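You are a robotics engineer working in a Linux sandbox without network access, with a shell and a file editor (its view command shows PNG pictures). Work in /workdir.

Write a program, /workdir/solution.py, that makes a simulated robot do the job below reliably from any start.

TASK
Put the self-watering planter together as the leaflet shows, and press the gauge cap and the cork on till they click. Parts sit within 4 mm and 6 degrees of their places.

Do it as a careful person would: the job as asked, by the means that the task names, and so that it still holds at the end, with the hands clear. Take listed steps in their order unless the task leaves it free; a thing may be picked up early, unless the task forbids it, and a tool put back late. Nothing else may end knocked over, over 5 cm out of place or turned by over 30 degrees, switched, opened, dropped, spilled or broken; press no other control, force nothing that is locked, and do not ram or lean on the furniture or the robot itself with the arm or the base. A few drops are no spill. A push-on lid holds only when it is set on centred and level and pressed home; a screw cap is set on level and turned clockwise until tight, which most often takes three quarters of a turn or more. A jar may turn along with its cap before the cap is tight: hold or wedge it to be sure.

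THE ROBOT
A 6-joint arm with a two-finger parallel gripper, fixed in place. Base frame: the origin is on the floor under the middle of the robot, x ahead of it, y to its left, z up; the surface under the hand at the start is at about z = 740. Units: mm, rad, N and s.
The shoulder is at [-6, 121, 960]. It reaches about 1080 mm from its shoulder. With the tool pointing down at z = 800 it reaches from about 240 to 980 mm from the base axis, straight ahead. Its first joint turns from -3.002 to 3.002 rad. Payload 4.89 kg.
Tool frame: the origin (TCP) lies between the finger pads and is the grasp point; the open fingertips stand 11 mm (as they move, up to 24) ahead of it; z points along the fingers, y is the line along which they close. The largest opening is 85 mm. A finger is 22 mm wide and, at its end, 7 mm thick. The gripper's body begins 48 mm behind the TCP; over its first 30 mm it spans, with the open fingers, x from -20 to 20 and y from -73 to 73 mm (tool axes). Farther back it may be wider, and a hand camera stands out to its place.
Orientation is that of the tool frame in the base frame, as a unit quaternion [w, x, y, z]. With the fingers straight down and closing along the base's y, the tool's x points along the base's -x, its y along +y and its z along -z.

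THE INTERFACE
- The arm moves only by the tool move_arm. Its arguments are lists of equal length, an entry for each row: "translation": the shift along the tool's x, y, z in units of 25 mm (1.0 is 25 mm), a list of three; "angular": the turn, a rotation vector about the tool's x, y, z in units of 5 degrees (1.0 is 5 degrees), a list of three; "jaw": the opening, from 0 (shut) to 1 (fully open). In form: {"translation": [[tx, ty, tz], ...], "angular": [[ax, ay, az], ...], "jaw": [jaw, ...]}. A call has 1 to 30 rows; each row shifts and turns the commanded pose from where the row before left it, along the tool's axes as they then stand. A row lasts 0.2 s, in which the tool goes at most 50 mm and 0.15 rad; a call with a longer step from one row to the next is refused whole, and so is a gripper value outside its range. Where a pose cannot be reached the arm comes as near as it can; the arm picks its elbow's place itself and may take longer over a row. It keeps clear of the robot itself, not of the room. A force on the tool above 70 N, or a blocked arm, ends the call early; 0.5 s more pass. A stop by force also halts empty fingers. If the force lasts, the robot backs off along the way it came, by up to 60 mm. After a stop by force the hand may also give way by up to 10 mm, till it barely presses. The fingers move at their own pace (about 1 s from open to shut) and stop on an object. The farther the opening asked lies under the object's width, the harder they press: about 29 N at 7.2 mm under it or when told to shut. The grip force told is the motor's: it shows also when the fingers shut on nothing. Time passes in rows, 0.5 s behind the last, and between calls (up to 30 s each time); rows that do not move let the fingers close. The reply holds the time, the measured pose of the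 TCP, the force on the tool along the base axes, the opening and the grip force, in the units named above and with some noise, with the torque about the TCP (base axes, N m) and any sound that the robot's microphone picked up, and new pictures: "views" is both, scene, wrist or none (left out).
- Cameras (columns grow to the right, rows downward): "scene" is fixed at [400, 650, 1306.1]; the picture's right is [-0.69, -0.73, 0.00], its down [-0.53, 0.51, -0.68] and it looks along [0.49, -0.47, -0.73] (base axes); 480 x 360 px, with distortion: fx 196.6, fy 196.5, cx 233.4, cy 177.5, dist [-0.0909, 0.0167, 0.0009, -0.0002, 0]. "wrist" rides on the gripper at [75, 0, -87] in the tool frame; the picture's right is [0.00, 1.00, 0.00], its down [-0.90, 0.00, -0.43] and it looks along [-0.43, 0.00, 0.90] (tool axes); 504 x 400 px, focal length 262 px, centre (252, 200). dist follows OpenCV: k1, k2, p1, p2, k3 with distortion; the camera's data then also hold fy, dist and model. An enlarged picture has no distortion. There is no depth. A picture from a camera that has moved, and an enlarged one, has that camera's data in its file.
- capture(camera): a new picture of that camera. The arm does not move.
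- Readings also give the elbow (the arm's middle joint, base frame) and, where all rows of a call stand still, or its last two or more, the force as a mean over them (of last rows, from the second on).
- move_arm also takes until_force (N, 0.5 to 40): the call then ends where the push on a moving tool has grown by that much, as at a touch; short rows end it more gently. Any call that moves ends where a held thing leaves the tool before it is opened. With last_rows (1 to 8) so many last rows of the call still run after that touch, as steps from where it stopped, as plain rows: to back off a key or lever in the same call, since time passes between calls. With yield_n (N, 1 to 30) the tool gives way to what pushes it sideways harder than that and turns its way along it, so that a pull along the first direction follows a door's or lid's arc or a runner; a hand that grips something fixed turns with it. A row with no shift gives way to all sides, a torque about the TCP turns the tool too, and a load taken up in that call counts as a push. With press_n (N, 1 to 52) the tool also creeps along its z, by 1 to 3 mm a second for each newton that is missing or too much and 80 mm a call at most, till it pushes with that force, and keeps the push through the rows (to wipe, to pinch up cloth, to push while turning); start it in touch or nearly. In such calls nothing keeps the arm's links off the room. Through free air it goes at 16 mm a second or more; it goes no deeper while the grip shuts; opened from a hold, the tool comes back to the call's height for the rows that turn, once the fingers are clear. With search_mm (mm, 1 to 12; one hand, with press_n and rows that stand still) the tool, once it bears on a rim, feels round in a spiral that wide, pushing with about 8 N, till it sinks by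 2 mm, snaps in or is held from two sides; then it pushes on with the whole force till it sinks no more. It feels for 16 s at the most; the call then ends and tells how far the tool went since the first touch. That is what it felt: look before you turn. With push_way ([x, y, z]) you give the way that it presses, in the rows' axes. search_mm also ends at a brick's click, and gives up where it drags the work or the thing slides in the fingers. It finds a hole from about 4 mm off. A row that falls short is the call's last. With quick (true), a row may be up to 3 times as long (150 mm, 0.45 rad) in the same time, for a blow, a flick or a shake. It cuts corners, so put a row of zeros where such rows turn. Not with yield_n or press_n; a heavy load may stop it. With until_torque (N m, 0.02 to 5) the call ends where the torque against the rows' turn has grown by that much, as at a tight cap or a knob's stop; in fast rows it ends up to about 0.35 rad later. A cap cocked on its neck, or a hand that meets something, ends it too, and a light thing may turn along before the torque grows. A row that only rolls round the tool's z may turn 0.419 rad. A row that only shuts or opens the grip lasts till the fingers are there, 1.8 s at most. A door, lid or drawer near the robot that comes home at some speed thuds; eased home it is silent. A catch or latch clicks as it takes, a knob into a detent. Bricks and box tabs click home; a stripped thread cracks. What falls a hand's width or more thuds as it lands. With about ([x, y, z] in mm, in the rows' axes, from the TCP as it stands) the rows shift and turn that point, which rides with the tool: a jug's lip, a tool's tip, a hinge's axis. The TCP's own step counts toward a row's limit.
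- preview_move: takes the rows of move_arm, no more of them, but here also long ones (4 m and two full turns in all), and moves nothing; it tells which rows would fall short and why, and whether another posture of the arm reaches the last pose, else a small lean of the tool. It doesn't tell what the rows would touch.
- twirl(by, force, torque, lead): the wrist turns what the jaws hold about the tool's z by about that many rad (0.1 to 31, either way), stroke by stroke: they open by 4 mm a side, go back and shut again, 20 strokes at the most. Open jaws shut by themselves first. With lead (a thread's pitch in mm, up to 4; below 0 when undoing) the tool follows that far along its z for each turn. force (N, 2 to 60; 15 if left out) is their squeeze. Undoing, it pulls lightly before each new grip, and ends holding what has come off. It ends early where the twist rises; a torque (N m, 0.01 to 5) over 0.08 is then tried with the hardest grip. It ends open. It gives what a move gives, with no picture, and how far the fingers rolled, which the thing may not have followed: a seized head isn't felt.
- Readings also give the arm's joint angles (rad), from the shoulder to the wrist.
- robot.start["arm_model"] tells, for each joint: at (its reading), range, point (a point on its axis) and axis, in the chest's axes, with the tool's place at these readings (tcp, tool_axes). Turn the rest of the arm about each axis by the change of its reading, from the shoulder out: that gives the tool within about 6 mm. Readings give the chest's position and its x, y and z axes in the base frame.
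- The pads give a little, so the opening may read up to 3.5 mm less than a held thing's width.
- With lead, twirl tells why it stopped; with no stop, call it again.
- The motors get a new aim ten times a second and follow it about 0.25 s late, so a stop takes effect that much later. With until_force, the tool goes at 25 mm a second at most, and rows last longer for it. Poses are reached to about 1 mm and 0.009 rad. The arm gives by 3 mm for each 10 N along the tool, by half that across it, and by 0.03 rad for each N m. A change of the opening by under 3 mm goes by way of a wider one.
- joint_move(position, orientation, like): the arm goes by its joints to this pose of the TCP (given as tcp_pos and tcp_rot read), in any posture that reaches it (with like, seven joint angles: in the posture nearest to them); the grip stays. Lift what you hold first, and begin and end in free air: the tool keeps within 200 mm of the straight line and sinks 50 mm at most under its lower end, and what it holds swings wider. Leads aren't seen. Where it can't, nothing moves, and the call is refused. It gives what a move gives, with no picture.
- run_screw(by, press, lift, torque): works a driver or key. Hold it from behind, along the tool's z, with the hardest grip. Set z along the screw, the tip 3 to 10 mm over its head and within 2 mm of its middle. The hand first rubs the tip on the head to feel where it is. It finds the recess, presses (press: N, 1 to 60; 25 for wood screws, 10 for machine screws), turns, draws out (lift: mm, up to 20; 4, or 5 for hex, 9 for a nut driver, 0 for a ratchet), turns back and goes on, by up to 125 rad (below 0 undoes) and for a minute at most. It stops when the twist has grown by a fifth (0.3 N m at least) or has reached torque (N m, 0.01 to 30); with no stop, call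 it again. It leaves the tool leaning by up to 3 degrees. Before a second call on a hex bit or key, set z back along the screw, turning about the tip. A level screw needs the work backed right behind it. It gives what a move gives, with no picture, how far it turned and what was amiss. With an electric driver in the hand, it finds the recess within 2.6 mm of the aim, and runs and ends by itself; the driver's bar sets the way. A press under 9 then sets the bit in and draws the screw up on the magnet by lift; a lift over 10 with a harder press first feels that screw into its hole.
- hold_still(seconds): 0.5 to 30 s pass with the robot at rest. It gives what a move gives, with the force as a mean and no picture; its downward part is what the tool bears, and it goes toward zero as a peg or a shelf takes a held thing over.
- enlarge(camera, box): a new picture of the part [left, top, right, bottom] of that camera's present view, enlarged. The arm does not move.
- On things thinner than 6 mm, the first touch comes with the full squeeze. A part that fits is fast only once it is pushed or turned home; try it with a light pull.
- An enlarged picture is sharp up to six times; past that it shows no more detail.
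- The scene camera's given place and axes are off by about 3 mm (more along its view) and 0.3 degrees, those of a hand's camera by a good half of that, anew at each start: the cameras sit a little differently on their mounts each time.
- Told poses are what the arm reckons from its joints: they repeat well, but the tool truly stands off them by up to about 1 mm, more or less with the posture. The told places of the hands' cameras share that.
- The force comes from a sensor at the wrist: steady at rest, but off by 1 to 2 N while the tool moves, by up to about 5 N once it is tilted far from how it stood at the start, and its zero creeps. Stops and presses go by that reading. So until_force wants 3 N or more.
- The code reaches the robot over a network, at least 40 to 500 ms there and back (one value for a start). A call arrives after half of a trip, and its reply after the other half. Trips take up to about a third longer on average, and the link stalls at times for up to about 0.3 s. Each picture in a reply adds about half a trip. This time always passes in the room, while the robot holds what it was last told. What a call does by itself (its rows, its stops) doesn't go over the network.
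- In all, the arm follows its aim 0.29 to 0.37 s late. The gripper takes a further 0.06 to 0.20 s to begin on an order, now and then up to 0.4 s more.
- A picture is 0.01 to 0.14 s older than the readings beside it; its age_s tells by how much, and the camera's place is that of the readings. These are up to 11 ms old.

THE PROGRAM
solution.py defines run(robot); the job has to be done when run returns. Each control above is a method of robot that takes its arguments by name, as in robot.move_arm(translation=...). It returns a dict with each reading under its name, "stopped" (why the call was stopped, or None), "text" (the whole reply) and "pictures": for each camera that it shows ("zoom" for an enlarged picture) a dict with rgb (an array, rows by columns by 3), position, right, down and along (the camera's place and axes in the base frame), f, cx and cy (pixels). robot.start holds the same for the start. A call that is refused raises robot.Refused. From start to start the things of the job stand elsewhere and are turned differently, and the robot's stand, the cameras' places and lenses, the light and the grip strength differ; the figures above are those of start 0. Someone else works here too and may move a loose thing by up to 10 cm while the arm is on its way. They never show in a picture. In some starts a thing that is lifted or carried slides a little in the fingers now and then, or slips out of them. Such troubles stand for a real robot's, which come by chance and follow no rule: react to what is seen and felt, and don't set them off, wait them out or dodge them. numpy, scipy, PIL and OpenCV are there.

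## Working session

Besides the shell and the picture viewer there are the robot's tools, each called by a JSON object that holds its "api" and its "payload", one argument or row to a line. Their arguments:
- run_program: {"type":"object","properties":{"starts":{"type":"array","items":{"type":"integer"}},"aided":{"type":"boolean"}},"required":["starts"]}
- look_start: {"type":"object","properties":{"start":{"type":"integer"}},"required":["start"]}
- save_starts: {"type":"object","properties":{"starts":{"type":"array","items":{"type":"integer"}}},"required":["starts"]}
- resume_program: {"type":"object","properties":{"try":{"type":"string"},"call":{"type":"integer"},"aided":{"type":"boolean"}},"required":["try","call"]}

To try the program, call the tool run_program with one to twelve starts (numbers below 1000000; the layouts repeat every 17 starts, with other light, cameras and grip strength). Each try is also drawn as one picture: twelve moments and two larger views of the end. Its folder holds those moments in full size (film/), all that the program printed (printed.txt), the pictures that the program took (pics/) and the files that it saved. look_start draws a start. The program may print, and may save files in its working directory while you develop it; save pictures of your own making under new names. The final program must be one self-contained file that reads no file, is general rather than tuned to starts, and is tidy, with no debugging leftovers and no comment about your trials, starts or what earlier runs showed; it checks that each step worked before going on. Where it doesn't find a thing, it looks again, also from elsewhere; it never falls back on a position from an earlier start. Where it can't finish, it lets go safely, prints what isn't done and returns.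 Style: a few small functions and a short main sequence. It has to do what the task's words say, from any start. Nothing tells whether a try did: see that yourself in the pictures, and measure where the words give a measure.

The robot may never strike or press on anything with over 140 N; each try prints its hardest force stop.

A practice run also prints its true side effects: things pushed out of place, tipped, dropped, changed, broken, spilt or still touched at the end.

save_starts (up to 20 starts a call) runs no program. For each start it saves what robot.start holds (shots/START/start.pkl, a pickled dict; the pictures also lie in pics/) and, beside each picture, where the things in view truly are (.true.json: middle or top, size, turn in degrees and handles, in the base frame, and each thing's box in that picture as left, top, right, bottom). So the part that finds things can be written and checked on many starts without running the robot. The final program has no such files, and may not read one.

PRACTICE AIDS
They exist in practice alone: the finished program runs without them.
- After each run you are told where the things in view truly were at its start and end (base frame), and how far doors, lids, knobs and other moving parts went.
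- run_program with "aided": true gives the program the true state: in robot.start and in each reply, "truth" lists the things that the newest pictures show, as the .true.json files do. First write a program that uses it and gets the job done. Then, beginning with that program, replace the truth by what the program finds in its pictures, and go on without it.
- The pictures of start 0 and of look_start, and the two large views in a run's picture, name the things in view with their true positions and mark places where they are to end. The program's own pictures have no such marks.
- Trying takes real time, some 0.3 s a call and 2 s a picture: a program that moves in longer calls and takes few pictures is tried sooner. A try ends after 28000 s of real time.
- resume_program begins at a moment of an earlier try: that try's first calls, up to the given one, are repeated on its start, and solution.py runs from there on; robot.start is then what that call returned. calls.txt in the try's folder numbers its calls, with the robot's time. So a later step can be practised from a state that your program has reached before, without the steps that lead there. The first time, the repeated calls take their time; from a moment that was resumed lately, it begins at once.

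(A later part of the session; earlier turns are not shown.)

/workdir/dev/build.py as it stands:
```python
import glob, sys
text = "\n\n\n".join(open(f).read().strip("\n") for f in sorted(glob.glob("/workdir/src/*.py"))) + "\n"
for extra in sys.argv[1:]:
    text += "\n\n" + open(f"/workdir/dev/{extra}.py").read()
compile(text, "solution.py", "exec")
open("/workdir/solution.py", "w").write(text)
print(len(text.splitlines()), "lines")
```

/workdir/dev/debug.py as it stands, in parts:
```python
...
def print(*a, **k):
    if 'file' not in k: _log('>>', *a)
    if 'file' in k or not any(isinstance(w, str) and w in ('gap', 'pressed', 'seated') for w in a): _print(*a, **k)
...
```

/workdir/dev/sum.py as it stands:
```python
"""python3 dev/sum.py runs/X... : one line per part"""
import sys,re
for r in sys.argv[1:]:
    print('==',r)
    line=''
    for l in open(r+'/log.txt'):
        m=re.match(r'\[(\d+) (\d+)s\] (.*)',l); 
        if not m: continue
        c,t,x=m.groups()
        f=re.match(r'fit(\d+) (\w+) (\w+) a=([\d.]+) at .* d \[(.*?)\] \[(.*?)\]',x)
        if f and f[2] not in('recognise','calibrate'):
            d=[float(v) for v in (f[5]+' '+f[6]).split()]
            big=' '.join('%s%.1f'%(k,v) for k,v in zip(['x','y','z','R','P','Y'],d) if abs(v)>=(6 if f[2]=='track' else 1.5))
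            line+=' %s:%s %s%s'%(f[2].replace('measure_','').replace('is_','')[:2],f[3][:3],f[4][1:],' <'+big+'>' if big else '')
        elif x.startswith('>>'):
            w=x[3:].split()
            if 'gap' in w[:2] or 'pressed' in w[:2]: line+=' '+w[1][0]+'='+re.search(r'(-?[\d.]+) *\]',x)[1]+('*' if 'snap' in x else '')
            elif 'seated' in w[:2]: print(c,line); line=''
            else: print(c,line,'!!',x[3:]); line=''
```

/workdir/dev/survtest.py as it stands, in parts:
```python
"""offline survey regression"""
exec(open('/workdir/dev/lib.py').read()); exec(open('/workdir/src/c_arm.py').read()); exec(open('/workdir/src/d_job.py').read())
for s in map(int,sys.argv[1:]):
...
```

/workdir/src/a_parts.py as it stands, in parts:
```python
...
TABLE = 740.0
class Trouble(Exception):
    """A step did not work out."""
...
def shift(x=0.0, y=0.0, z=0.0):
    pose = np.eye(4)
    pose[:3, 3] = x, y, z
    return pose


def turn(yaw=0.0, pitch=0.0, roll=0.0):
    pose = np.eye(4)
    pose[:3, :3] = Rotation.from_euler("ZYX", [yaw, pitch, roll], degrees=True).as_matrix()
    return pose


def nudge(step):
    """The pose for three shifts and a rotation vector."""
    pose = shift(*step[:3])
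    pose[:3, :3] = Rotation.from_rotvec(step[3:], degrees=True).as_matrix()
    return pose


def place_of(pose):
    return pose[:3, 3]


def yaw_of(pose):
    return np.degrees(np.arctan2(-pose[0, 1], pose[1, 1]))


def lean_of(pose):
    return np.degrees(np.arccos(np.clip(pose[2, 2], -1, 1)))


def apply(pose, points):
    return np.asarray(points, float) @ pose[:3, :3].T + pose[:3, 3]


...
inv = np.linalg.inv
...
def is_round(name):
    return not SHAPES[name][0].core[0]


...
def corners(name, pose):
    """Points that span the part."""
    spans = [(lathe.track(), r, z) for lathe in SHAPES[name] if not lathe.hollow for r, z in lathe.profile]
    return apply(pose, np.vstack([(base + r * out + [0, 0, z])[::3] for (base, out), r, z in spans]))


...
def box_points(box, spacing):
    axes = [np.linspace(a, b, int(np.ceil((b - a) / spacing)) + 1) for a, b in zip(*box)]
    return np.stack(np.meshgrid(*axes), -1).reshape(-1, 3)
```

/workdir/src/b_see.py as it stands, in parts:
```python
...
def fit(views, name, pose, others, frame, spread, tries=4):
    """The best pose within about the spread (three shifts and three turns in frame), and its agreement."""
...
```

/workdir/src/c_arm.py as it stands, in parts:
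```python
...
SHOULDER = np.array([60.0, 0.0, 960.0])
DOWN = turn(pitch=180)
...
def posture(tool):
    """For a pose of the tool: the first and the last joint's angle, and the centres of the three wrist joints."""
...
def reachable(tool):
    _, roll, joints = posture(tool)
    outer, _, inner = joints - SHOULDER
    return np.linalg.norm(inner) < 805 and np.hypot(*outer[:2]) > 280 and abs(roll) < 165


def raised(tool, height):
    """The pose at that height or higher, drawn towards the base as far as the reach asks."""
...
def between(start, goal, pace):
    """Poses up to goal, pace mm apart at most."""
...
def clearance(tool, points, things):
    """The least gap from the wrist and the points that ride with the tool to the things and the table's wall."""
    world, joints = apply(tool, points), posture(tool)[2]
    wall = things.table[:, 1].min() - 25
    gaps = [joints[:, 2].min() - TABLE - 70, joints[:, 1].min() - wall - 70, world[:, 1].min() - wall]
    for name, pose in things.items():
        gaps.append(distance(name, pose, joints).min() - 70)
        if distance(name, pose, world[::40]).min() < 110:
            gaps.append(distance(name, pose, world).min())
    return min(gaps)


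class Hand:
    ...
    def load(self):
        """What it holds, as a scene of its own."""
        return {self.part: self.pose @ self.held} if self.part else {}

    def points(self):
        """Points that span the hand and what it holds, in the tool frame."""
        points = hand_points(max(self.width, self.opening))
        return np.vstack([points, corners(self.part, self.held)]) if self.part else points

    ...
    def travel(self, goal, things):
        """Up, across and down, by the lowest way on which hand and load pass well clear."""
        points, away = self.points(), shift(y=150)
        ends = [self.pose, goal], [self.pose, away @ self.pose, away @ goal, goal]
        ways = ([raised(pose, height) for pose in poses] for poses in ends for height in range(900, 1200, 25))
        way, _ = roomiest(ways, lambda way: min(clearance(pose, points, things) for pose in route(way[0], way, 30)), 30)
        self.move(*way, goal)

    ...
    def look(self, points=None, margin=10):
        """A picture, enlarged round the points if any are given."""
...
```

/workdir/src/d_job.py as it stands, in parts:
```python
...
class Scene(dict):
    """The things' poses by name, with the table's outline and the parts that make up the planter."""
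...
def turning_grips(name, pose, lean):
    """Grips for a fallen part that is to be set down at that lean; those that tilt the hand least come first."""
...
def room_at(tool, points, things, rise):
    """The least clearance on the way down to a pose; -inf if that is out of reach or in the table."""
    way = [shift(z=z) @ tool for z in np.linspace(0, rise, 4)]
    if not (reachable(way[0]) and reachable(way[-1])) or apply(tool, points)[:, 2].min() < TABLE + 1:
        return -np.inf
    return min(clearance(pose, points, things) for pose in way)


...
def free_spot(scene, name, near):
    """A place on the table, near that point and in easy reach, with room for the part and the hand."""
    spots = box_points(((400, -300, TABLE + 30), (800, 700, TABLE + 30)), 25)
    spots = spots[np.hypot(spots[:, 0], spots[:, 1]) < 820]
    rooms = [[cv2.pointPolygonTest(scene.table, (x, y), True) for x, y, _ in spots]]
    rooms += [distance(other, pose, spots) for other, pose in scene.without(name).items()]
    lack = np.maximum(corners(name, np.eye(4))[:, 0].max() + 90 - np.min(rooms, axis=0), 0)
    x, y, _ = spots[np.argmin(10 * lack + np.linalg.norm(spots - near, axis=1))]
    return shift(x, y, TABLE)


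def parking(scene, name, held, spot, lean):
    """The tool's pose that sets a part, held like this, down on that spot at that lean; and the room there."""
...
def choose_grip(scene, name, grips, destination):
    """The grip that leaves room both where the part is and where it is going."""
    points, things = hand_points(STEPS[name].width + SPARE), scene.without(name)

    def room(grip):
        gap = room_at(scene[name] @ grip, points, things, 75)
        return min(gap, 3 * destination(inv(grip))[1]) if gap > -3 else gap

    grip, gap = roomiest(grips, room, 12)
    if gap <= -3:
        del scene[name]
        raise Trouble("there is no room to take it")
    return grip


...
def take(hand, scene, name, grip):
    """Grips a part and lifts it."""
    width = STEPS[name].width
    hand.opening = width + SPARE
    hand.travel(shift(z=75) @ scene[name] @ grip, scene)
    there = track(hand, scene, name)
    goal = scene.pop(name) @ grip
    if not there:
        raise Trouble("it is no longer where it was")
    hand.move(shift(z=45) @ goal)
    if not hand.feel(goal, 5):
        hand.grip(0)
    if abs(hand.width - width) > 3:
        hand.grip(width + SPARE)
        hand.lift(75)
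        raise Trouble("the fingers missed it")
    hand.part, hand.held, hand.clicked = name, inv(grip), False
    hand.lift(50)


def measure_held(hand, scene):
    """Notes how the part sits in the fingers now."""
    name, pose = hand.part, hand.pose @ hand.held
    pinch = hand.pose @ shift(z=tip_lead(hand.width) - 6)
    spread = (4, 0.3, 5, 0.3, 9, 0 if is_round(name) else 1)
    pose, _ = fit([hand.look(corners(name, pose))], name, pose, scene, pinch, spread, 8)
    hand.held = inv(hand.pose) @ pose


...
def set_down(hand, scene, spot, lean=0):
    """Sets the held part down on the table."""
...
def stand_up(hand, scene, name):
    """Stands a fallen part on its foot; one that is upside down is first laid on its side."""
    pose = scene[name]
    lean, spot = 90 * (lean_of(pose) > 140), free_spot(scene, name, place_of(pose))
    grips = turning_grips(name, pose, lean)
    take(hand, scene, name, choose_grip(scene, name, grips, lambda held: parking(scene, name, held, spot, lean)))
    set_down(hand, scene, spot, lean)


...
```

View /tmp/m.png

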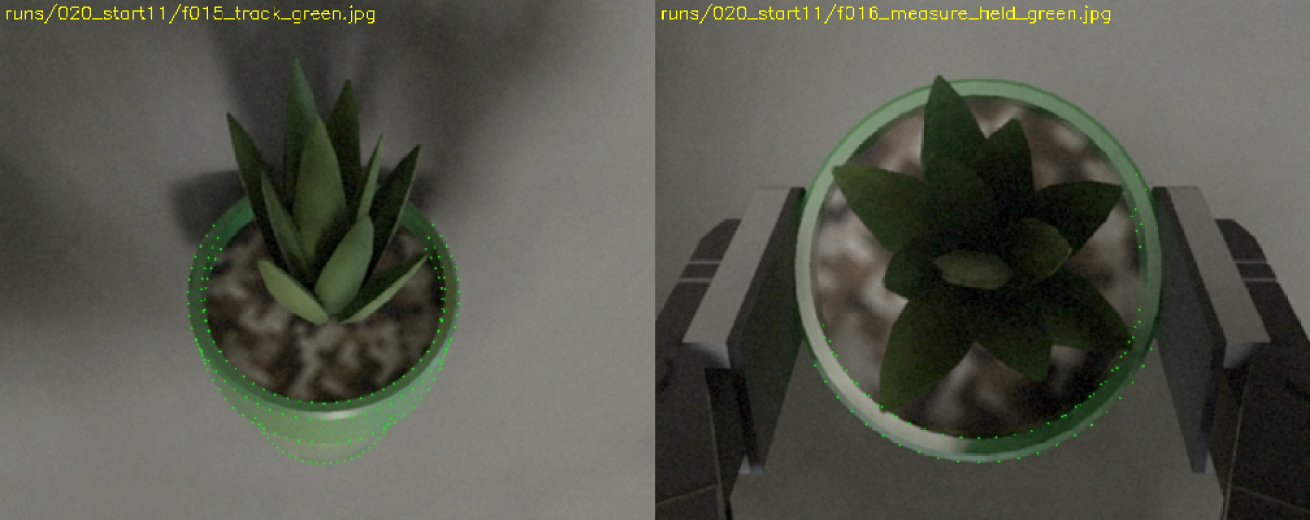

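```bash
cd /workdir && python3 - <<'E'
def sub(f,a,b):
    s=open(f).read(); assert s.count(a)==1,(f,a,s.count(a)); open(f,'w').write(s.replace(a,b))
f='src/c_arm.py'
sub(f,'''    world, joints = apply(tool, points), posture(tool)[2]
    wall = things.table[:, 1].min() - 25
    gaps = [joints[:, 2].min() - TABLE - 70, joints[:, 1].min() - wall - 70, world[:, 1].min() - wall]
''','''    world, joints = apply(tool, points), posture(tool)[2]
    if not reachable(tool) or world[:, 2].min() < TABLE + 1:
        return -np.inf
    wall = things.table[:, 1].min() - 25
    gaps = [joints[:, 2].min() - TABLE - 70, joints[:, 1].min() - wall - 70, world[:, 1].min() - wall]
''')
sub(f,'''    outer, _, inner = joints - SHOULDER
    return np.linalg.norm(inner) < 805 and np.hypot(*outer[:2]) > 280 and abs(roll) < 165
''','''    outer, _, inner = joints - SHOULDER
    cramped = np.hypot(*outer[:2]) < 280 or np.linalg.norm(joints[2] - apply(tool, (85, 0, -100))) < 125
    return np.linalg.norm(inner) < 805 and abs(roll) < 165 and not cramped
''')
sub(f,'''        points, away = self.points(), shift(y=150)
        ends = [self.pose, goal], [self.pose, away @ self.pose, away @ goal, goal]
        ways = ([raised(pose, height) for pose in poses] for poses in ends for height in range(900, 1200, 25))
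''','''        points, ends = self.points(), (self.pose, goal)
        plumb = [self.pose, *(shift(*place_of(pose)) @ turn(yaw_of(pose)) @ DOWN for pose in ends), goal]
        ways = ([raised(pose, height) for pose in poses] for poses in (ends, plumb) for height in range(900, 1200, 25))
''')
f='src/d_job.py'
sub(f,'''    """The least clearance on the way down to a pose; -inf if that is out of reach or in the table."""
    way = [shift(z=z) @ tool for z in np.linspace(0, rise, 4)]
    if not (reachable(way[0]) and reachable(way[-1])) or apply(tool, points)[:, 2].min() < TABLE + 1:
        return -np.inf
    return min(clearance(pose, points, things) for pose in way)
''','''    """The least clearance on the way down to a pose."""
    return min(clearance(shift(z=z) @ tool, points, things) for z in np.linspace(0, rise, 4))
''')
sub(f,'''    spots = box_points(((400, -300, TABLE + 30), (800, 700, TABLE + 30)), 25)
    spots = spots[np.hypot(spots[:, 0], spots[:, 1]) < 820]
''','''    spots = box_points(((400, scene.table[:, 1].min() + 300, TABLE + 30), (800, 700, TABLE + 30)), 25)
    spots = spots[np.hypot(spots[:, 0], spots[:, 1]) < 780]
''')
sub(f,'''.max() + 90 - np.min''','''.max() + 110 - np.min''')
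sub(f,'''"""The grip that leaves room both where the part is and where it is going."""''','''"""The grip that leaves room both where the part is and where it is going, or None."""''')
sub(f,'''    if gap <= -3:
        del scene[name]
        raise Trouble("there is no room to take it")
    return grip
''','''    return grip if gap > -3 else None
''')
sub(f,'''    """Grips a part and lifts it."""
''','''    """Grips a part and lifts it."""
    if grip is None:
        del scene[name]
        raise Trouble("there is no room to take it")
''')
sub(f,'''    """Notes how the part sits in the fingers now."""''','''    """Notes how the part sits in the fingers now; they centre it, so a sideways offset is the camera's."""''')
sub(f,'''    spread = (4, 0.3, 5, 0.3, 9, 0 if is_round(name) else 1)
    pose, _ = fit([hand.look(corners(name, pose))], name, pose, scene, pinch, spread, 8)
    hand.held = inv(hand.pose) @ pose
''','''    spread = (4, 1.5, 5, 1, 10, 0 if is_round(name) else 1)
    seen, _ = fit([hand.look(corners(name, pose))], name, pose, scene, pinch, spread, 10)
    slide = inv(pinch) @ seen @ inv(pose) @ pinch
    twist = Rotation.from_matrix(slide[:3, :3]).as_rotvec(degrees=True)
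    slide = nudge(np.hstack([place_of(slide), twist]) * (1, 0, 1, 0, 1, 1))
    hand.held = inv(hand.pose) @ pinch @ slide @ inv(pinch) @ pose
''')
sub(f,'''    """Stands a fallen part on its foot; one that is upside down is first laid on its side."""
    pose = scene[name]
    lean, spot = 90 * (lean_of(pose) > 140), free_spot(scene, name, place_of(pose))
    grips = turning_grips(name, pose, lean)
    take(hand, scene, name, choose_grip(scene, name, grips, lambda held: parking(scene, name, held, spot, lean)))
    set_down(hand, scene, spot, lean)
''','''    """Stands a fallen part on its foot; where no grip allows that, lays it down in the open first."""
    spot = free_spot(scene, name, place_of(scene[name]))
    for lean in (0, 90):
        grips = turning_grips(name, scene[name], lean)
        grip = choose_grip(scene, name, grips, lambda held: parking(scene, name, held, spot, lean))
        if grip is not None:
            break
    take(hand, scene, name, grip)
    set_down(hand, scene, spot, lean)
''')
E
cat > /tmp/w.py <<'E'
exec(open('/workdir/dev/lib.py').read()); exec(open('/workdir/src/c_arm.py').read()); exec(open('/workdir/src/d_job.py').read())
def cd(t): return np.linalg.norm(posture(t)[2][2]-apply(t,(85,0,-100)))
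start=shift(501,281,1019)@DOWN
for (x,y,z,tilt,b,flip) in [(725,-74,975,70,270,0),(725,-74,975,70,270,180),(600,100,800,70,315,180),(600,100,800,70,270,180),(600,100,800,70,270,0),(725,-74,975,70,315,180),(725,-74,975,45,270,180),(725,-74,975,45,270,0)]:
    goal=shift(x,y,z)@turn(b+flip,-tilt if not flip else tilt)@DOWN
    poses=list(between(start,raised(goal,1000),500)); poses=poses[::max(1,len(poses)//25+1)]+[raised(goal,1000),goal]
    print(x,tilt,b,flip,[(k+1,round(cd(p))) for k,p in enumerate(poses)][-8:])
print([round(cd(shift(600,100,900)@turn(y)@DOWN)) for y in range(-180,180,30)])
E
python3 /tmp/w.py
```

```text
725 70 270 0 [(17, 178), (18, 174), (19, 171), (20, 169), (21, 168), (22, 170), (23, 170), (24, 170)]
725 70 270 180 [(17, 70), (18, 64), (19, 62), (20, 65), (21, 76), (22, 94), (23, 94), (24, 102)]
600 70 315 180 [(9, 89), (10, 81), (11, 84), (12, 103), (13, 132), (14, 163), (15, 176), (16, 176)]
600 70 270 180 [(17, 83), (18, 74), (19, 64), (20, 56), (21, 49), (22, 46), (23, 46), (24, 46)]
600 70 270 0 [(17, 196), (18, 196), (19, 197), (20, 199), (21, 201), (22, 202), (23, 202), (24, 202)]
725 70 315 180 [(9, 91), (10, 97), (11, 117), (12, 144), (13, 172), (14, 197), (15, 210), (16, 210)]
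725 45 270 180 [(13, 106), (14, 102), (15, 100), (16, 102), (17, 107), (18, 116), (19, 116), (20, 117)]
725 45 270 0 [(14, 215), (15, 213), (16, 211), (17, 210), (18, 209), (19, 208), (20, 208), (21, 208)]
[272, 287, 289, 277, 255, 224, 192, 169, 165, 184, 214, 246]
```

```bash
cd /workdir && python3 - <<'E'
def sub(f,a,b):
    s=open(f).read(); assert s.count(a)==1,(f,a,s.count(a)); open(f,'w').write(s.replace(a,b))
f='src/c_arm.py'
sub(f,'''    _, roll, joints = posture(tool)
    outer, _, inner = joints - SHOULDER
    cramped = np.hypot(*outer[:2]) < 280 or np.linalg.norm(joints[2] - apply(tool, (85, 0, -100))) < 125
''','''    """Whether the arm gets there without stretching, overturning its wrist or folding onto itself."""
    _, roll, joints = posture(tool)
    outer, middle, inner = joints - SHOULDER
    cramped = np.hypot(*outer[:2]) < 280 or (inner - middle) @ tool[:3, 2] > 96
''')
E
cat > /tmp/w.py <<'E'
exec(open('/workdir/dev/lib.py').read()); exec(open('/workdir/src/c_arm.py').read()); exec(open('/workdir/src/d_job.py').read())
def cd(t): j=posture(t)[2]; return (j[2]-j[1])@t[:3,2]
def cc(t): return np.linalg.norm(posture(t)[2][2]-apply(t,(85,0,-100)))
start=shift(501,281,1019)@DOWN
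for (x,y,z,tilt,b,flip) in [(725,-74,975,70,270,0),(725,-74,975,70,270,180),(600,100,800,70,315,180),(600,100,800,70,270,180),(600,100,800,70,270,0),(725,-74,975,70,315,180),(725,-74,975,45,270,180),(725,-74,975,45,270,0)]:
    goal=shift(x,y,z)@turn(b+flip,-tilt if not flip else tilt)@DOWN
    poses=list(between(start,raised(goal,1000),500)); poses=poses[::max(1,len(poses)//25+1)]+[raised(goal,1000),goal]
    print(x,tilt,b,flip,[(k+1,round(cd(p))) for k,p in enumerate(poses)][-8:])
m=1e9
for b in range(0,360,10):
  for tilt in range(0,76,5):
    for flip in (0,180):
      g=shift(600,100,850)@turn(b+flip,-tilt if not flip else tilt)@DOWN
      if reachable(g) and cc(g)<m: m=cc(g); w=(b,tilt,flip)
print(m,w)
# offline plan of the float near the wall
f=sorted(glob.glob('runs/021_start11/r*float.pkl'))[-1]; d=pickle.load(open(f,'rb'))
sc=Scene(d['others'],d['table']); sc['float']=d['out']; name='float'
t=time.time(); spot=free_spot(sc,name,place_of(sc[name])); print(place_of(spot))
for lean in (0,90):
    grips=turning_grips(name,sc[name],lean); g=choose_grip(sc,name,grips,lambda held: parking(sc,name,held,spot,lean))
    print(lean,len(grips),None if g is None else (180-lean_of(sc[name]@g),180-lean_of(parking(sc,name,inv(g),spot,lean)[0])),time.time()-t)
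E
python3 /tmp/w.py
```

```text
725 70 270 0 [(17, 106), (18, 111), (19, 116), (20, 120), (21, 123), (22, 126), (23, 126), (24, 126)]
725 70 270 180 [(17, 97), (18, 104), (19, 111), (20, 117), (21, 122), (22, 126), (23, 126), (24, 126)]
600 70 315 180 [(9, 80), (10, 93), (11, 105), (12, 113), (13, 117), (14, 116), (15, 112), (16, 112)]
600 70 270 180 [(17, 85), (18, 93), (19, 100), (20, 107), (21, 113), (22, 119), (23, 119), (24, 119)]
600 70 270 0 [(17, 108), (18, 112), (19, 115), (20, 117), (21, 118), (22, 119), (23, 119), (24, 119)]
725 70 315 180 [(9, 87), (10, 98), (11, 106), (12, 109), (13, 104), (14, 91), (15, 80), (16, 80)]
725 45 270 180 [(14, 67), (15, 74), (16, 80), (17, 86), (18, 91), (19, 95), (20, 95), (21, 95)]
725 45 270 0 [(14, 67), (15, 74), (16, 80), (17, 85), (18, 90), (19, 95), (20, 95), (21, 95)]
71.11581119542544 (250, 60, 180)
[650. -20. 740.]
0 14 None 0.08307790756225586
90 18 (np.float64(19.820150378436608), np.float64(21.99999999999997)) 0.1571500301361084
```

```bash
cd /workdir && sed -i 's/@ tool\[:3, 2\] > 96/@ tool[:3, 2] > 88/' src/c_arm.py && python3 /tmp/w.py | tail -4
python3 dev/build.py debug knock
```

```text
80.56660466868232 (250, 50, 180)
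[650. -20. 740.]
0 14 None 0.08562278747558594
90 18 (np.float64(19.820150378436608), np.float64(21.99999999999997)) 0.16463494300842285
1238 lines
```

{"api": "run_program", "payload": {
  "starts": [11],
  "aided": true
}}

```text
start 11: the program ran to its end; ended at 1249 s after 426 calls; force stops 0; side effects: none; picture: runs/023_start11/film.png
truly, at the start (base frame, mm): clay wick middle [623.0, 606.0, 758.0], turned 9.0 degrees; bamboo cover middle [474.0, 392.0, 758.0], turned 179.0 degrees; green potted succulent middle [472.0, 167.0, 795.0], turned -7.0 degrees; orange potted succulent middle [558.0, 205.0, 782.0], turned 27.0 degrees; blue potted succulent middle [533.0, -4.0, 789.0], turned -151.0 degrees; gauge tube middle [738.0, -127.0, 788.0], turned -40.0 degrees; red float middle [806.0, -9.0, 803.0], turned -88.0 degrees; gauge cap middle [818.0, 338.0, 765.0], turned -127.0 degrees; filler cork middle [827.0, 521.0, 755.0], turned -157.0 degrees; ceramic trough middle [720.0, 300.0, 777.0], turned -90.0 degrees
truly, at the end (base frame, mm): bamboo cover middle [720.0, 299.0, 827.0], turned -90.0 degrees; green potted succulent middle [721.0, 407.0, 840.0], turned 38.0 degrees; orange potted succulent middle [721.0, 339.0, 827.0], turned 72.0 degrees; blue potted succulent middle [721.0, 271.0, 834.0], turned -105.0 degrees; gauge tube middle [720.0, 171.0, 805.0], turned -124.0 degrees; red float middle [720.0, 170.0, 818.0], turned 56.0 degrees; gauge cap middle [847.0, 459.0, 755.0], turned 34.0 degrees; filler cork middle [827.0, 521.0, 755.0], turned -157.0 degrees; planter leaflet middle [968.0, 417.0, 873.0], turned -90.0 degrees; ceramic trough middle [720.0, 300.0, 777.0], turned -90.0 degrees
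tube: dropped on purpose
float: dropped on purpose
cap: dropped on purpose
cap: there is no room to take it
cap: there is no room to take it
cap: there is no room to take it
cap: there is no room to take it
cap: there is no room to take it
cap: there is no room to take it
cap: there is no room to take it
cap: there is no room to take it
cap: there is no room to take it
Stopped: the cap could not be put in. Not done: cap, cork.
```

```bash
cd /workdir && python3 dev/sum.py runs/023_start11 | cut -c1-200 | head -24; ls runs/023_start11/r*cap*
```

```text
== runs/023_start11
36  tr:wic .93 tr:tro .80 he:wic .89 g=-0.4 se:wic .66 <z-1.6>
55  tr:cov .75 tr:tro .72 he:cov .72 g=0.4 se:cov .72
73  tr:gre .71 tr:cov .69 he:gre .71 g=-0. se:gre .65
91  tr:ora .75 tr:cov .64 he:ora .74 g=-0.3 se:ora .61
109  tr:blu .71 tr:cov .69 he:blu .79 g=-0. se:blu .68
119  tr:tub .74 !! tube: dropped on purpose
139  !! located tube [735. -89. 753.] lean 86 truth [729.0, -99.0, 753.0] 87
173  tr:tub .73 he:tub .85 <x-2.5> tr:tub .74 tr:cov .71 he:tub .73 g=0.4 se:tub .57
182  tr:flo .81 !! float: dropped on purpose
200  !! located float [846.  46. 767.] lean 118 truth [842.0, 42.0, 771.0] 117
233  tr:flo .78 he:flo .73 !! located float [682. -50. 747.] lean 91 truth [678.0, -43.0, 747.0] 90
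266  tr:flo .82 he:flo .86 <x-1.5 z-4.5> tr:flo .79 tr:cov .72 he:flo .76 <x-1.5> g=-0.7 se:flo .66
275  tr:cap .56 !! cap: dropped on purpose
293  !! located cap [844. 464. 755.] lean 89 truth [847.0, 459.0, 755.0] 89
293  !! cap: there is no room to take it
309  !! located cap [843. 464. 755.] lean 89 truth [847.0, 459.0, 755.0] 89
309  !! cap: there is no room to take it
329  !! located cap [844. 464. 755.] lean 89 truth [847.0, 459.0, 755.0] 89
329  !! cap: there is no room to take it
345  !! located cap [844. 464. 755.] lean 89 truth [847.0, 459.0, 755.0] 89
345  !! cap: there is no room to take it
360  !! located cap [844. 464. 756.] lean 89 truth [847.0, 459.0, 755.0] 89
360  !! cap: there is no room to take it
runs/023_start11/r047_cap.jpg
runs/023_start11/r047_cap.pkl
runs/023_start11/r048_cap.jpg
runs/023_start11/r048_cap.pkl
runs/023_start11/r049_cap.jpg
runs/023_start11/r049_cap.pkl
runs/023_start11/r050_cap.jpg
runs/023_start11/r050_cap.pkl
runs/023_start11/r051_cap.jpg
runs/023_start11/r051_cap.pkl
runs/023_start11/r052_cap.jpg
runs/023_start11/r052_cap.pkl
runs/023_start11/r053_cap.jpg
runs/023_start11/r053_cap.pkl
runs/023_start11/r054_cap.jpg
runs/023_start11/r054_cap.pkl
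runs/023_start11/r055_cap.jpg
runs/023_start11/r055_cap.pkl
runs/023_start11/r056_cap.jpg
runs/023_start11/r056_cap.pkl
runs/023_start11/r057_cap.jpg
runs/023_start11/r057_cap.pkl
runs/023_start11/r058_cap.jpg
runs/023_start11/r058_cap.pkl
runs/023_start11/r059_cap.jpg
runs/023_start11/r059_cap.pkl
runs/023_start11/r060_cap.jpg
runs/023_start11/r060_cap.pkl
runs/023_start11/r061_cap.jpg
runs/023_start11/r061_cap.pkl
runs/023_start11/r062_cap.jpg
runs/023_start11/r062_cap.pkl
runs/023_start11/r063_cap.jpg
runs/023_start11/r063_cap.pkl
runs/023_start11/r064_cap.jpg
runs/023_start11/r064_cap.pkl
```

View /workdir/runs/023_start11/film.png

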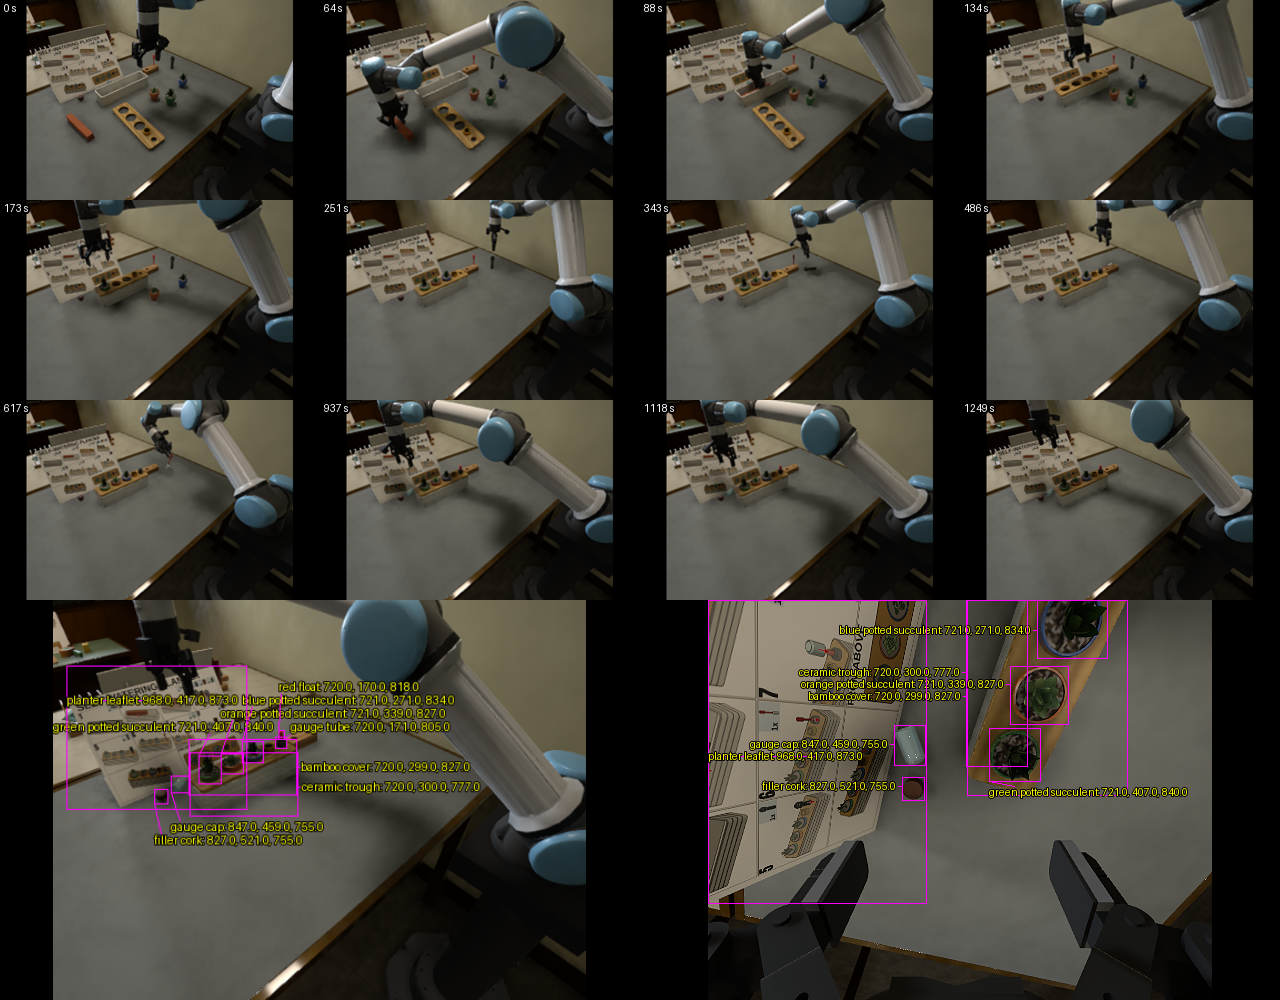

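```bash
cd /workdir
python3 dev/build.py debug
```

```text
1224 lines
```

{"api": "run_program", "payload": {
  "starts": [19,24,26,29,30,31],
  "aided": true
}}

```text
start 19: the program ran to its end; ended at 494 s after 196 calls; force stops 0; side effects: none; picture: runs/024_start19/film.png
truly, at the start (base frame, mm): clay wick middle [803.0, 567.0, 758.0], turned -24.0 degrees; bamboo cover middle [406.0, 208.0, 758.0], turned 8.0 degrees; green potted succulent middle [565.0, 11.0, 795.0], turned 129.0 degrees; orange potted succulent middle [643.0, -129.0, 782.0], turned -16.0 degrees; blue potted succulent middle [442.0, 24.0, 789.0], turned -96.0 degrees; gauge tube middle [539.0, -188.0, 788.0], turned 42.0 degrees; red float middle [771.0, -143.0, 803.0], turned -88.0 degrees; gauge cap middle [566.0, 332.0, 765.0], turned -83.0 degrees; filler cork middle [679.0, 351.0, 755.0], turned 163.0 degrees; ceramic trough middle [670.0, 150.0, 777.0], turned -90.0 degrees; gauge holder middle [771.0, -111.0, 758.0], turned -88.0 degrees; planter leaflet middle [899.0, 235.0, 873.0], turned -88.0 degrees
truly, at the end (base frame, mm): bamboo cover middle [669.0, 150.0, 827.0], turned -90.0 degrees; green potted succulent middle [669.0, 258.0, 840.0], turned 174.0 degrees; orange potted succulent middle [670.0, 190.0, 827.0], turned 30.0 degrees; blue potted succulent middle [670.0, 122.0, 834.0], turned -51.0 degrees; gauge tube middle [670.0, 22.0, 805.0], turned 86.0 degrees; red float middle [670.0, 22.0, 818.0], turned -44.0 degrees; gauge cap middle [670.0, 22.0, 871.0], turned -12.0 degrees; filler cork middle [669.0, 67.0, 846.0], turned -31.0 degrees; ceramic trough middle [670.0, 150.0, 777.0], turned -90.0 degrees; gauge holder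 middle [771.0, -111.0, 758.0], turned -88.0 degrees; planter leaflet middle [899.0, 235.0, 873.0], turned -88.0 degrees

start 24: the program ran to its end; ended at 448 s after 198 calls; force stops 0; side effects: none; picture: runs/024_start24/film.png
truly, at the start (base frame, mm): clay wick middle [796.0, 602.0, 758.0], turned 35.0 degrees; bamboo cover middle [432.0, 92.0, 758.0], turned 25.0 degrees; green potted succulent middle [654.0, -78.0, 795.0], turned 89.0 degrees; orange potted succulent middle [862.0, -108.0, 782.0], turned 178.0 degrees; blue potted succulent middle [489.0, -207.0, 789.0], turned 67.0 degrees; gauge tube middle [497.0, -104.0, 788.0], turned 118.0 degrees; red float middle [785.0, -50.0, 803.0], turned -88.0 degrees; gauge cap middle [384.0, 424.0, 765.0], turned -26.0 degrees; filler cork middle [523.0, 267.0, 755.0], turned -31.0 degrees; ceramic trough middle [670.0, 200.0, 777.0], turned -90.0 degrees
truly, at the end (base frame, mm): bamboo cover middle [670.0, 200.0, 827.0], turned -90.0 degrees; green potted succulent middle [670.0, 307.0, 840.0], turned 130.0 degrees; orange potted succulent middle [671.0, 239.0, 827.0], turned -137.0 degrees; blue potted succulent middle [671.0, 171.0, 834.0], turned 111.0 degrees; gauge tube middle [671.0, 71.0, 805.0], turned 163.0 degrees; red float middle [670.0, 72.0, 818.0], turned -43.0 degrees; gauge cap middle [671.0, 71.0, 871.0], turned 19.0 degrees; filler cork middle [670.0, 117.0, 846.0], turned 11.0 degrees; ceramic trough middle [670.0, 200.0, 777.0], turned -90.0 degrees; gauge holder middle [784.0, -18.0, 758.0], turned -88.0 degrees; planter leaflet middle [939.0, 205.0, 873.0], turned -91.0 degrees

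start 26: the program ran to its end; ended at 534 s after 249 calls; force stops 0; side effects: none; picture: runs/024_start26/film.png
truly, at the start (base frame, mm): clay wick middle [719.0, 647.0, 758.0], turned -87.0 degrees; bamboo cover middle [510.0, 271.0, 758.0], turned 146.0 degrees; green potted succulent middle [895.0, -89.0, 795.0], turned 35.0 degrees; orange potted succulent middle [538.0, -13.0, 782.0], turned 38.0 degrees; blue potted succulent middle [765.0, -133.0, 789.0], turned 52.0 degrees; gauge tube middle [869.0, 106.0, 788.0], turned -38.0 degrees; red float middle [777.0, -25.0, 803.0], turned -99.0 degrees; gauge cap middle [587.0, 435.0, 765.0], turned 62.0 degrees; filler cork middle [814.0, 448.0, 755.0], turned 104.0 degrees
truly, at the end (base frame, mm): bamboo cover middle [770.0, 250.0, 827.0], turned -90.0 degrees; green potted succulent middle [769.0, 358.0, 840.0], turned 79.0 degrees; orange potted succulent middle [770.0, 290.0, 827.0], turned 83.0 degrees; blue potted succulent middle [770.0, 222.0, 834.0], turned 97.0 degrees; gauge tube middle [770.0, 122.0, 805.0], turned 17.0 degrees; red float middle [769.0, 122.0, 818.0], turned -46.0 degrees; gauge cap middle [770.0, 122.0, 871.0], turned 18.0 degrees; filler cork middle [770.0, 167.0, 846.0], turned -77.0 degrees; ceramic trough middle [770.0, 250.0, 777.0], turned -90.0 degrees; gauge holder middle [783.0, 6.0, 758.0], turned -99.0 degrees; planter leaflet middle [960.0, 379.0, 873.0], turned -88.0 degrees
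cap: it slipped out of the fingers

start 29: the program ran to its end; ended at 433 s after 193 calls; force stops 0; side effects: none; picture: runs/024_start29/film.png
truly, at the start (base frame, mm): clay wick middle [634.0, 560.0, 758.0], turned -88.0 degrees; bamboo cover middle [494.0, 276.0, 758.0], turned -85.0 degrees; green potted succulent middle [625.0, 54.0, 795.0], turned 85.0 degrees; orange potted succulent middle [871.0, 175.0, 782.0], turned -78.0 degrees; blue potted succulent middle [766.0, 62.0, 789.0], turned -121.0 degrees; gauge tube middle [739.0, -84.0, 788.0], turned 35.0 degrees; red float middle [908.0, 17.0, 803.0], turned -84.0 degrees; gauge cap middle [858.0, 519.0, 765.0], turned -33.0 degrees; filler cork middle [546.0, 611.0, 755.0], turned 55.0 degrees
truly, at the end (base frame, mm): bamboo cover middle [770.0, 300.0, 827.0], turned -90.0 degrees; green potted succulent middle [771.0, 408.0, 840.0], turned 129.0 degrees; orange potted succulent middle [771.0, 340.0, 827.0], turned -3.0 degrees; blue potted succulent middle [771.0, 273.0, 834.0], turned -77.0 degrees; gauge tube middle [771.0, 172.0, 805.0], turned 80.0 degrees; red float middle [770.0, 171.0, 818.0], turned -39.0 degrees; gauge cap middle [771.0, 172.0, 871.0], turned 42.0 degrees; filler cork middle [770.0, 217.0, 846.0], turned 99.0 degrees; ceramic trough middle [770.0, 300.0, 777.0], turned -90.0 degrees; gauge holder middle [905.0, 48.0, 758.0], turned -84.0 degrees; planter leaflet middle [1033.0, 415.0, 873.0], turned -88.0 degrees

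start 30: the program ran to its end; ended at 460 s after 193 calls; force stops 0; side effects: none; picture: runs/024_start30/film.png
truly, at the start (base frame, mm): clay wick middle [614.0, 526.0, 758.0], turned 91.0 degrees; bamboo cover middle [478.0, 186.0, 758.0], turned -119.0 degrees; green potted succulent middle [667.0, -13.0, 795.0], turned -77.0 degrees; orange potted succulent middle [915.0, 63.0, 782.0], turned -152.0 degrees; blue potted succulent middle [570.0, -166.0, 789.0], turned 81.0 degrees; gauge tube middle [821.0, 316.0, 788.0], turned 53.0 degrees; red float middle [795.0, -23.0, 803.0], turned -93.0 degrees; gauge cap middle [790.0, 462.0, 765.0], turned 65.0 degrees; filler cork middle [810.0, 542.0, 755.0], turned -112.0 degrees; ceramic trough middle [720.0, 250.0, 777.0], turned -90.0 degrees
truly, at the end (base frame, mm): bamboo cover middle [721.0, 249.0, 827.0], turned -90.0 degrees; green potted succulent middle [721.0, 357.0, 840.0], turned -32.0 degrees; orange potted succulent middle [721.0, 289.0, 827.0], turned -107.0 degrees; blue potted succulent middle [720.0, 220.0, 834.0], turned 124.0 degrees; gauge tube middle [720.0, 121.0, 805.0], turned 97.0 degrees; red float middle [720.0, 120.0, 818.0], turned -49.0 degrees; gauge cap middle [720.0, 121.0, 871.0], turned 129.0 degrees; filler cork middle [720.0, 166.0, 846.0], turned -66.0 degrees; ceramic trough middle [720.0, 250.0, 777.0], turned -90.0 degrees; gauge holder middle [797.0, 9.0, 758.0], turned -93.0 degrees; planter leaflet middle [969.0, 363.0, 873.0], turned -93.0 degrees

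start 31: the program ran to its end; ended at 460 s after 203 calls; force stops 0; side effects: none; picture: runs/024_start31/film.png
truly, at the start (base frame, mm): clay wick middle [611.0, 627.0, 758.0], turned 6.0 degrees; bamboo cover middle [630.0, 195.0, 758.0], turned -73.0 degrees; green potted succulent middle [782.0, -40.0, 795.0], turned 122.0 degrees; orange potted succulent middle [547.0, -48.0, 782.0], turned 28.0 degrees; blue potted succulent middle [723.0, -136.0, 789.0], turned -24.0 degrees; gauge tube middle [916.0, 1.0, 788.0], turned 166.0 degrees; red float middle [1005.0, 4.0, 803.0], turned -85.0 degrees; gauge cap middle [695.0, 524.0, 765.0], turned 74.0 degrees; filler cork middle [689.0, 458.0, 755.0], turned 104.0 degrees; ceramic trough middle [820.0, 200.0, 777.0], turned -90.0 degrees
truly, at the end (base frame, mm): bamboo cover middle [820.0, 200.0, 827.0], turned -90.0 degrees; green potted succulent middle [821.0, 309.0, 840.0], turned 167.0 degrees; orange potted succulent middle [821.0, 240.0, 827.0], turned 73.0 degrees; blue potted succulent middle [820.0, 173.0, 834.0], turned 21.0 degrees; gauge tube middle [821.0, 72.0, 805.0], turned -149.0 degrees; red float middle [821.0, 72.0, 818.0], turned -23.0 degrees; gauge cap middle [821.0, 72.0, 871.0], turned 119.0 degrees; filler cork middle [820.0, 117.0, 846.0], turned 149.0 degrees; ceramic trough middle [820.0, 200.0, 777.0], turned -90.0 degrees; gauge holder middle [1003.0, 36.0, 758.0], turned -85.0 degrees; planter leaflet middle [1070.0, 361.0, 873.0], turned -97.0 degrees
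```

```bash
cd /workdir; python3 dev/sum.py runs/024_start* | cut -c1-160; grep -B8 -A3 "slipped" runs/024_start26/log.txt | cut -c1-170
```

```text
== runs/024_start19
39  tr:wic .80 tr:tro .77 he:wic .73 g=2.3 se:wic .72 <z2.2 R-1.8>
57  tr:cov .73 tr:tro .80 he:cov .73 g=0.4 se:cov .73
76  tr:gre .78 tr:cov .71 he:gre .73 g=0.2 se:gre .67
94  tr:ora .82 tr:cov .67 he:ora .78 g=1.6 se:ora .67 <z1.9 R-1.6>
115  tr:blu .80 tr:cov .69 he:blu .77 g=-0.2 se:blu .69 <R-1.5>
134  tr:tub .76 tr:cov .68 he:tub .74 g=0.1 se:tub .71 <z1.6>
153  tr:flo .81 tr:cov .68 he:flo .75 g=0.7 se:flo .76 <z1.9>
173  tr:cap .65 tr:cov .71 he:cap .68 g=-2.8* se:cap .73 <z1.6>
195  tr:cor .84 tr:cov .75 he:cor .83 g=-1.7* se:cor .83 <P-2.8>
== runs/024_start24
38  tr:wic .73 tr:tro .83 he:wic .76 <z1.8 P3.2> g=-0.2 se:wic .70 <P-1.7>
57  tr:cov .72 tr:tro .76 he:cov .71 g=-0.1 se:cov .70
77  tr:gre .70 tr:cov .65 he:gre .73 g=-0.4 se:gre .72
96  tr:ora .77 tr:cov .62 he:ora .75 g=0. se:ora .67
115  tr:blu .76 tr:cov .67 he:blu .77 g=-0.3 se:blu .63
135  tr:tub .75 tr:cov .68 he:tub .69 g=0.5 se:tub .60 <y-1.5>
154  tr:flo .77 tr:cov .66 he:flo .71 g=-0.4 se:flo .66 <z2.0>
176  tr:cap .66 tr:cov .70 he:cap .71 g=0.7* se:cap .66
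197  tr:cor .76 tr:cov .73 he:cor .75 <z2.8> g=0.5* se:cor .77
== runs/024_start26
40  tr:wic .82 tr:tro .78 he:wic .79 g=2.9 se:wic .71 <z3.0 R-1.9>
68  tr:cov .78 tr:tro .68 he:cov .75 g=7. tr:tro .74 he:cov .74 <z6.4> g=0.7 se:cov .74
90  tr:gre .75 tr:cov .75 he:gre .72 <z3.1> g=2.4 se:gre .71 <z1.5>
110  tr:ora .81 tr:cov .71 he:ora .79 g=1.7 se:ora .73 <z2.3 R-1.9>
130  tr:blu .78 tr:cov .71 he:blu .78 g=-0.1 se:blu .73
149  tr:tub .80 tr:cov .73 he:tub .80 g=0.6 se:tub .72 <z1.9>
168  tr:flo .77 tr:cov .66 he:flo .77 g=0.8 se:flo .78 <z1.9>
175  tr:cap .72 !! cap: it slipped out of the fingers
193  !! located cap [465. 466. 757.] lean 90 truth [460.0, 470.0, 756.0] 90
228  tr:cap .60 he:cap .60 <x-1.7> tr:cap .71 tr:cov .75 he:cap .71 g=-0.6* se:cap .73 <z1.7>
248  tr:cor .81 tr:cov .67 he:cor .77 <x-1.5> g=0.5* se:cor .79 <z2.3 P-4.4>
== runs/024_start29
37  tr:wic .95 tr:tro .72 he:wic .87 <y1.5> g=0.3 se:wic .60
57  tr:cov .74 tr:tro .84 he:cov .74 g=0.8 se:cov .71
76  tr:gre .76 tr:cov .76 he:gre .75 g=-0.3 se:gre .66
94  tr:ora .80 tr:cov .67 he:ora .77 g=0.2 se:ora .62
113  tr:blu .77 tr:cov .69 he:blu .75 g=1.4 se:blu .70
132  tr:tub .72 tr:cov .67 he:tub .75 g=-0. se:tub .58
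151  tr:flo .68 tr:cov .65 he:flo .77 g=-0.4 se:flo .65
172  tr:cap .60 tr:cov .71 he:cap .68 g=0.2* se:cap .59
192  tr:cor .79 tr:cov .70 he:cor .79 g=0.1* se:cor .78 <R-3.5>
== runs/024_start30
37  tr:wic .88 tr:tro .83 he:wic .87 g=0.9 se:wic .64 <z-1.7>
56  tr:cov .75 tr:tro .75 he:cov .75 <y-1.5> g=1. se:cov .68
75  tr:gre .77 tr:cov .66 he:gre .78 g=0.7 se:gre .61 <R1.6>
94  tr:ora .83 tr:cov .68 he:ora .77 <y-1.5> g=0.8 se:ora .59
113  tr:blu .78 tr:cov .69 he:blu .79 <z5.5> g=-0.2 se:blu .65
132  tr:tub .70 tr:cov .73 he:tub .77 g=0.7 se:tub .58
151  tr:flo .75 tr:cov .71 he:flo .75 g=0.4 se:flo .63 <y-1.9>
172  tr:cap .64 tr:cov .74 he:cap .69 g=-11.8* se:cap .65
192  tr:cor .77 tr:cov .72 he:cor .77 g=-3.1* se:cor .80 <P1.7>
== runs/024_start31
38  tr:wic .95 tr:tro .76 he:wic .92 g=-0.3 se:wic .76
59  tr:cov .76 tr:tro .77 he:cov .77 g=2.1 se:cov .70 <z2.2 P-3.5>
80  tr:gre .72 tr:cov .60 he:gre .76 g=-0.2 se:gre .78 <z-1.6>
99  tr:ora .80 tr:cov .69 he:ora .78 g=-0.3 se:ora .76 <z-1.6>
121  tr:blu .74 tr:cov .68 he:blu .76 g=-0.6 se:blu .78 <z-1.6>
140  tr:tub .76 tr:cov .72 he:tub .76 g=0.2 se:tub .72 <z-1.7>
159  tr:flo .77 tr:cov .71 he:flo .79 g=-0.4 se:flo .76
182  tr:cap .64 tr:cov .73 he:cap .72 g=-1.2* se:cap .72
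202  tr:cor .83 tr:cov .68 he:cor .80 g=-0.3* se:cor .89
[170 352s] fit034 track cap a=0.72 at [587.3 436.1 740. ] yaw -0.0 d [0.2 1.9 0. ] [0. 0. 0.] err [0.32 1.06] dz 0.0
[171 354s]       mv 2  [588.1, 435.4, 827.9] F [-0.4, -0.2, -0.1] w 50.4   
[172 356s]       mv 9 {'until_force': 6} [586.8, 435.8, 783.2] F [0.5, 0.3, -0.2] w 50.4   
[173 358s]       mv 2  [587.5, 436.1, 783.0] F [-0.2, 0.2, -0.2] w 30.4   
[174 359s]    truth cap [588.0, 435.0, 766.0] -> [588.0, 435.0, 815.0] 62.0 0 [789.0, 841.0]
[174 359s]       mv 5  [587.6, 435.8, 832.7] F [-0.2, 0.4, -0.7] w 30.4   
[175 362s]    truth cap [588.0, 435.0, 815.0] -> [460.0, 470.0, 756.0] 54.0 90 [734.0, 777.0]
[175 362s]       mv 14  [711.6, 221.8, 979.7] F [0.1, -0.7, -0.7] w 0.0  stopped in row 11: the held thing left the tool; the commanded pose is now the measured on 
[175 362s] >> cap: it slipped out of the fingers
[176 364s]       mv 5  [710.4, 224.1, 1130.4] F [0.0, 0.1, -0.5] w 0.0   
[177 365s]       mv 2  [712.0, 221.3, 1129.7] F [0.1, 0.3, -0.3] w 0.0   
[178 369s]       mv 14  [469.6, 420.5, 1130.2] F [0.2, 0.0, -0.3] w 85.1   
```

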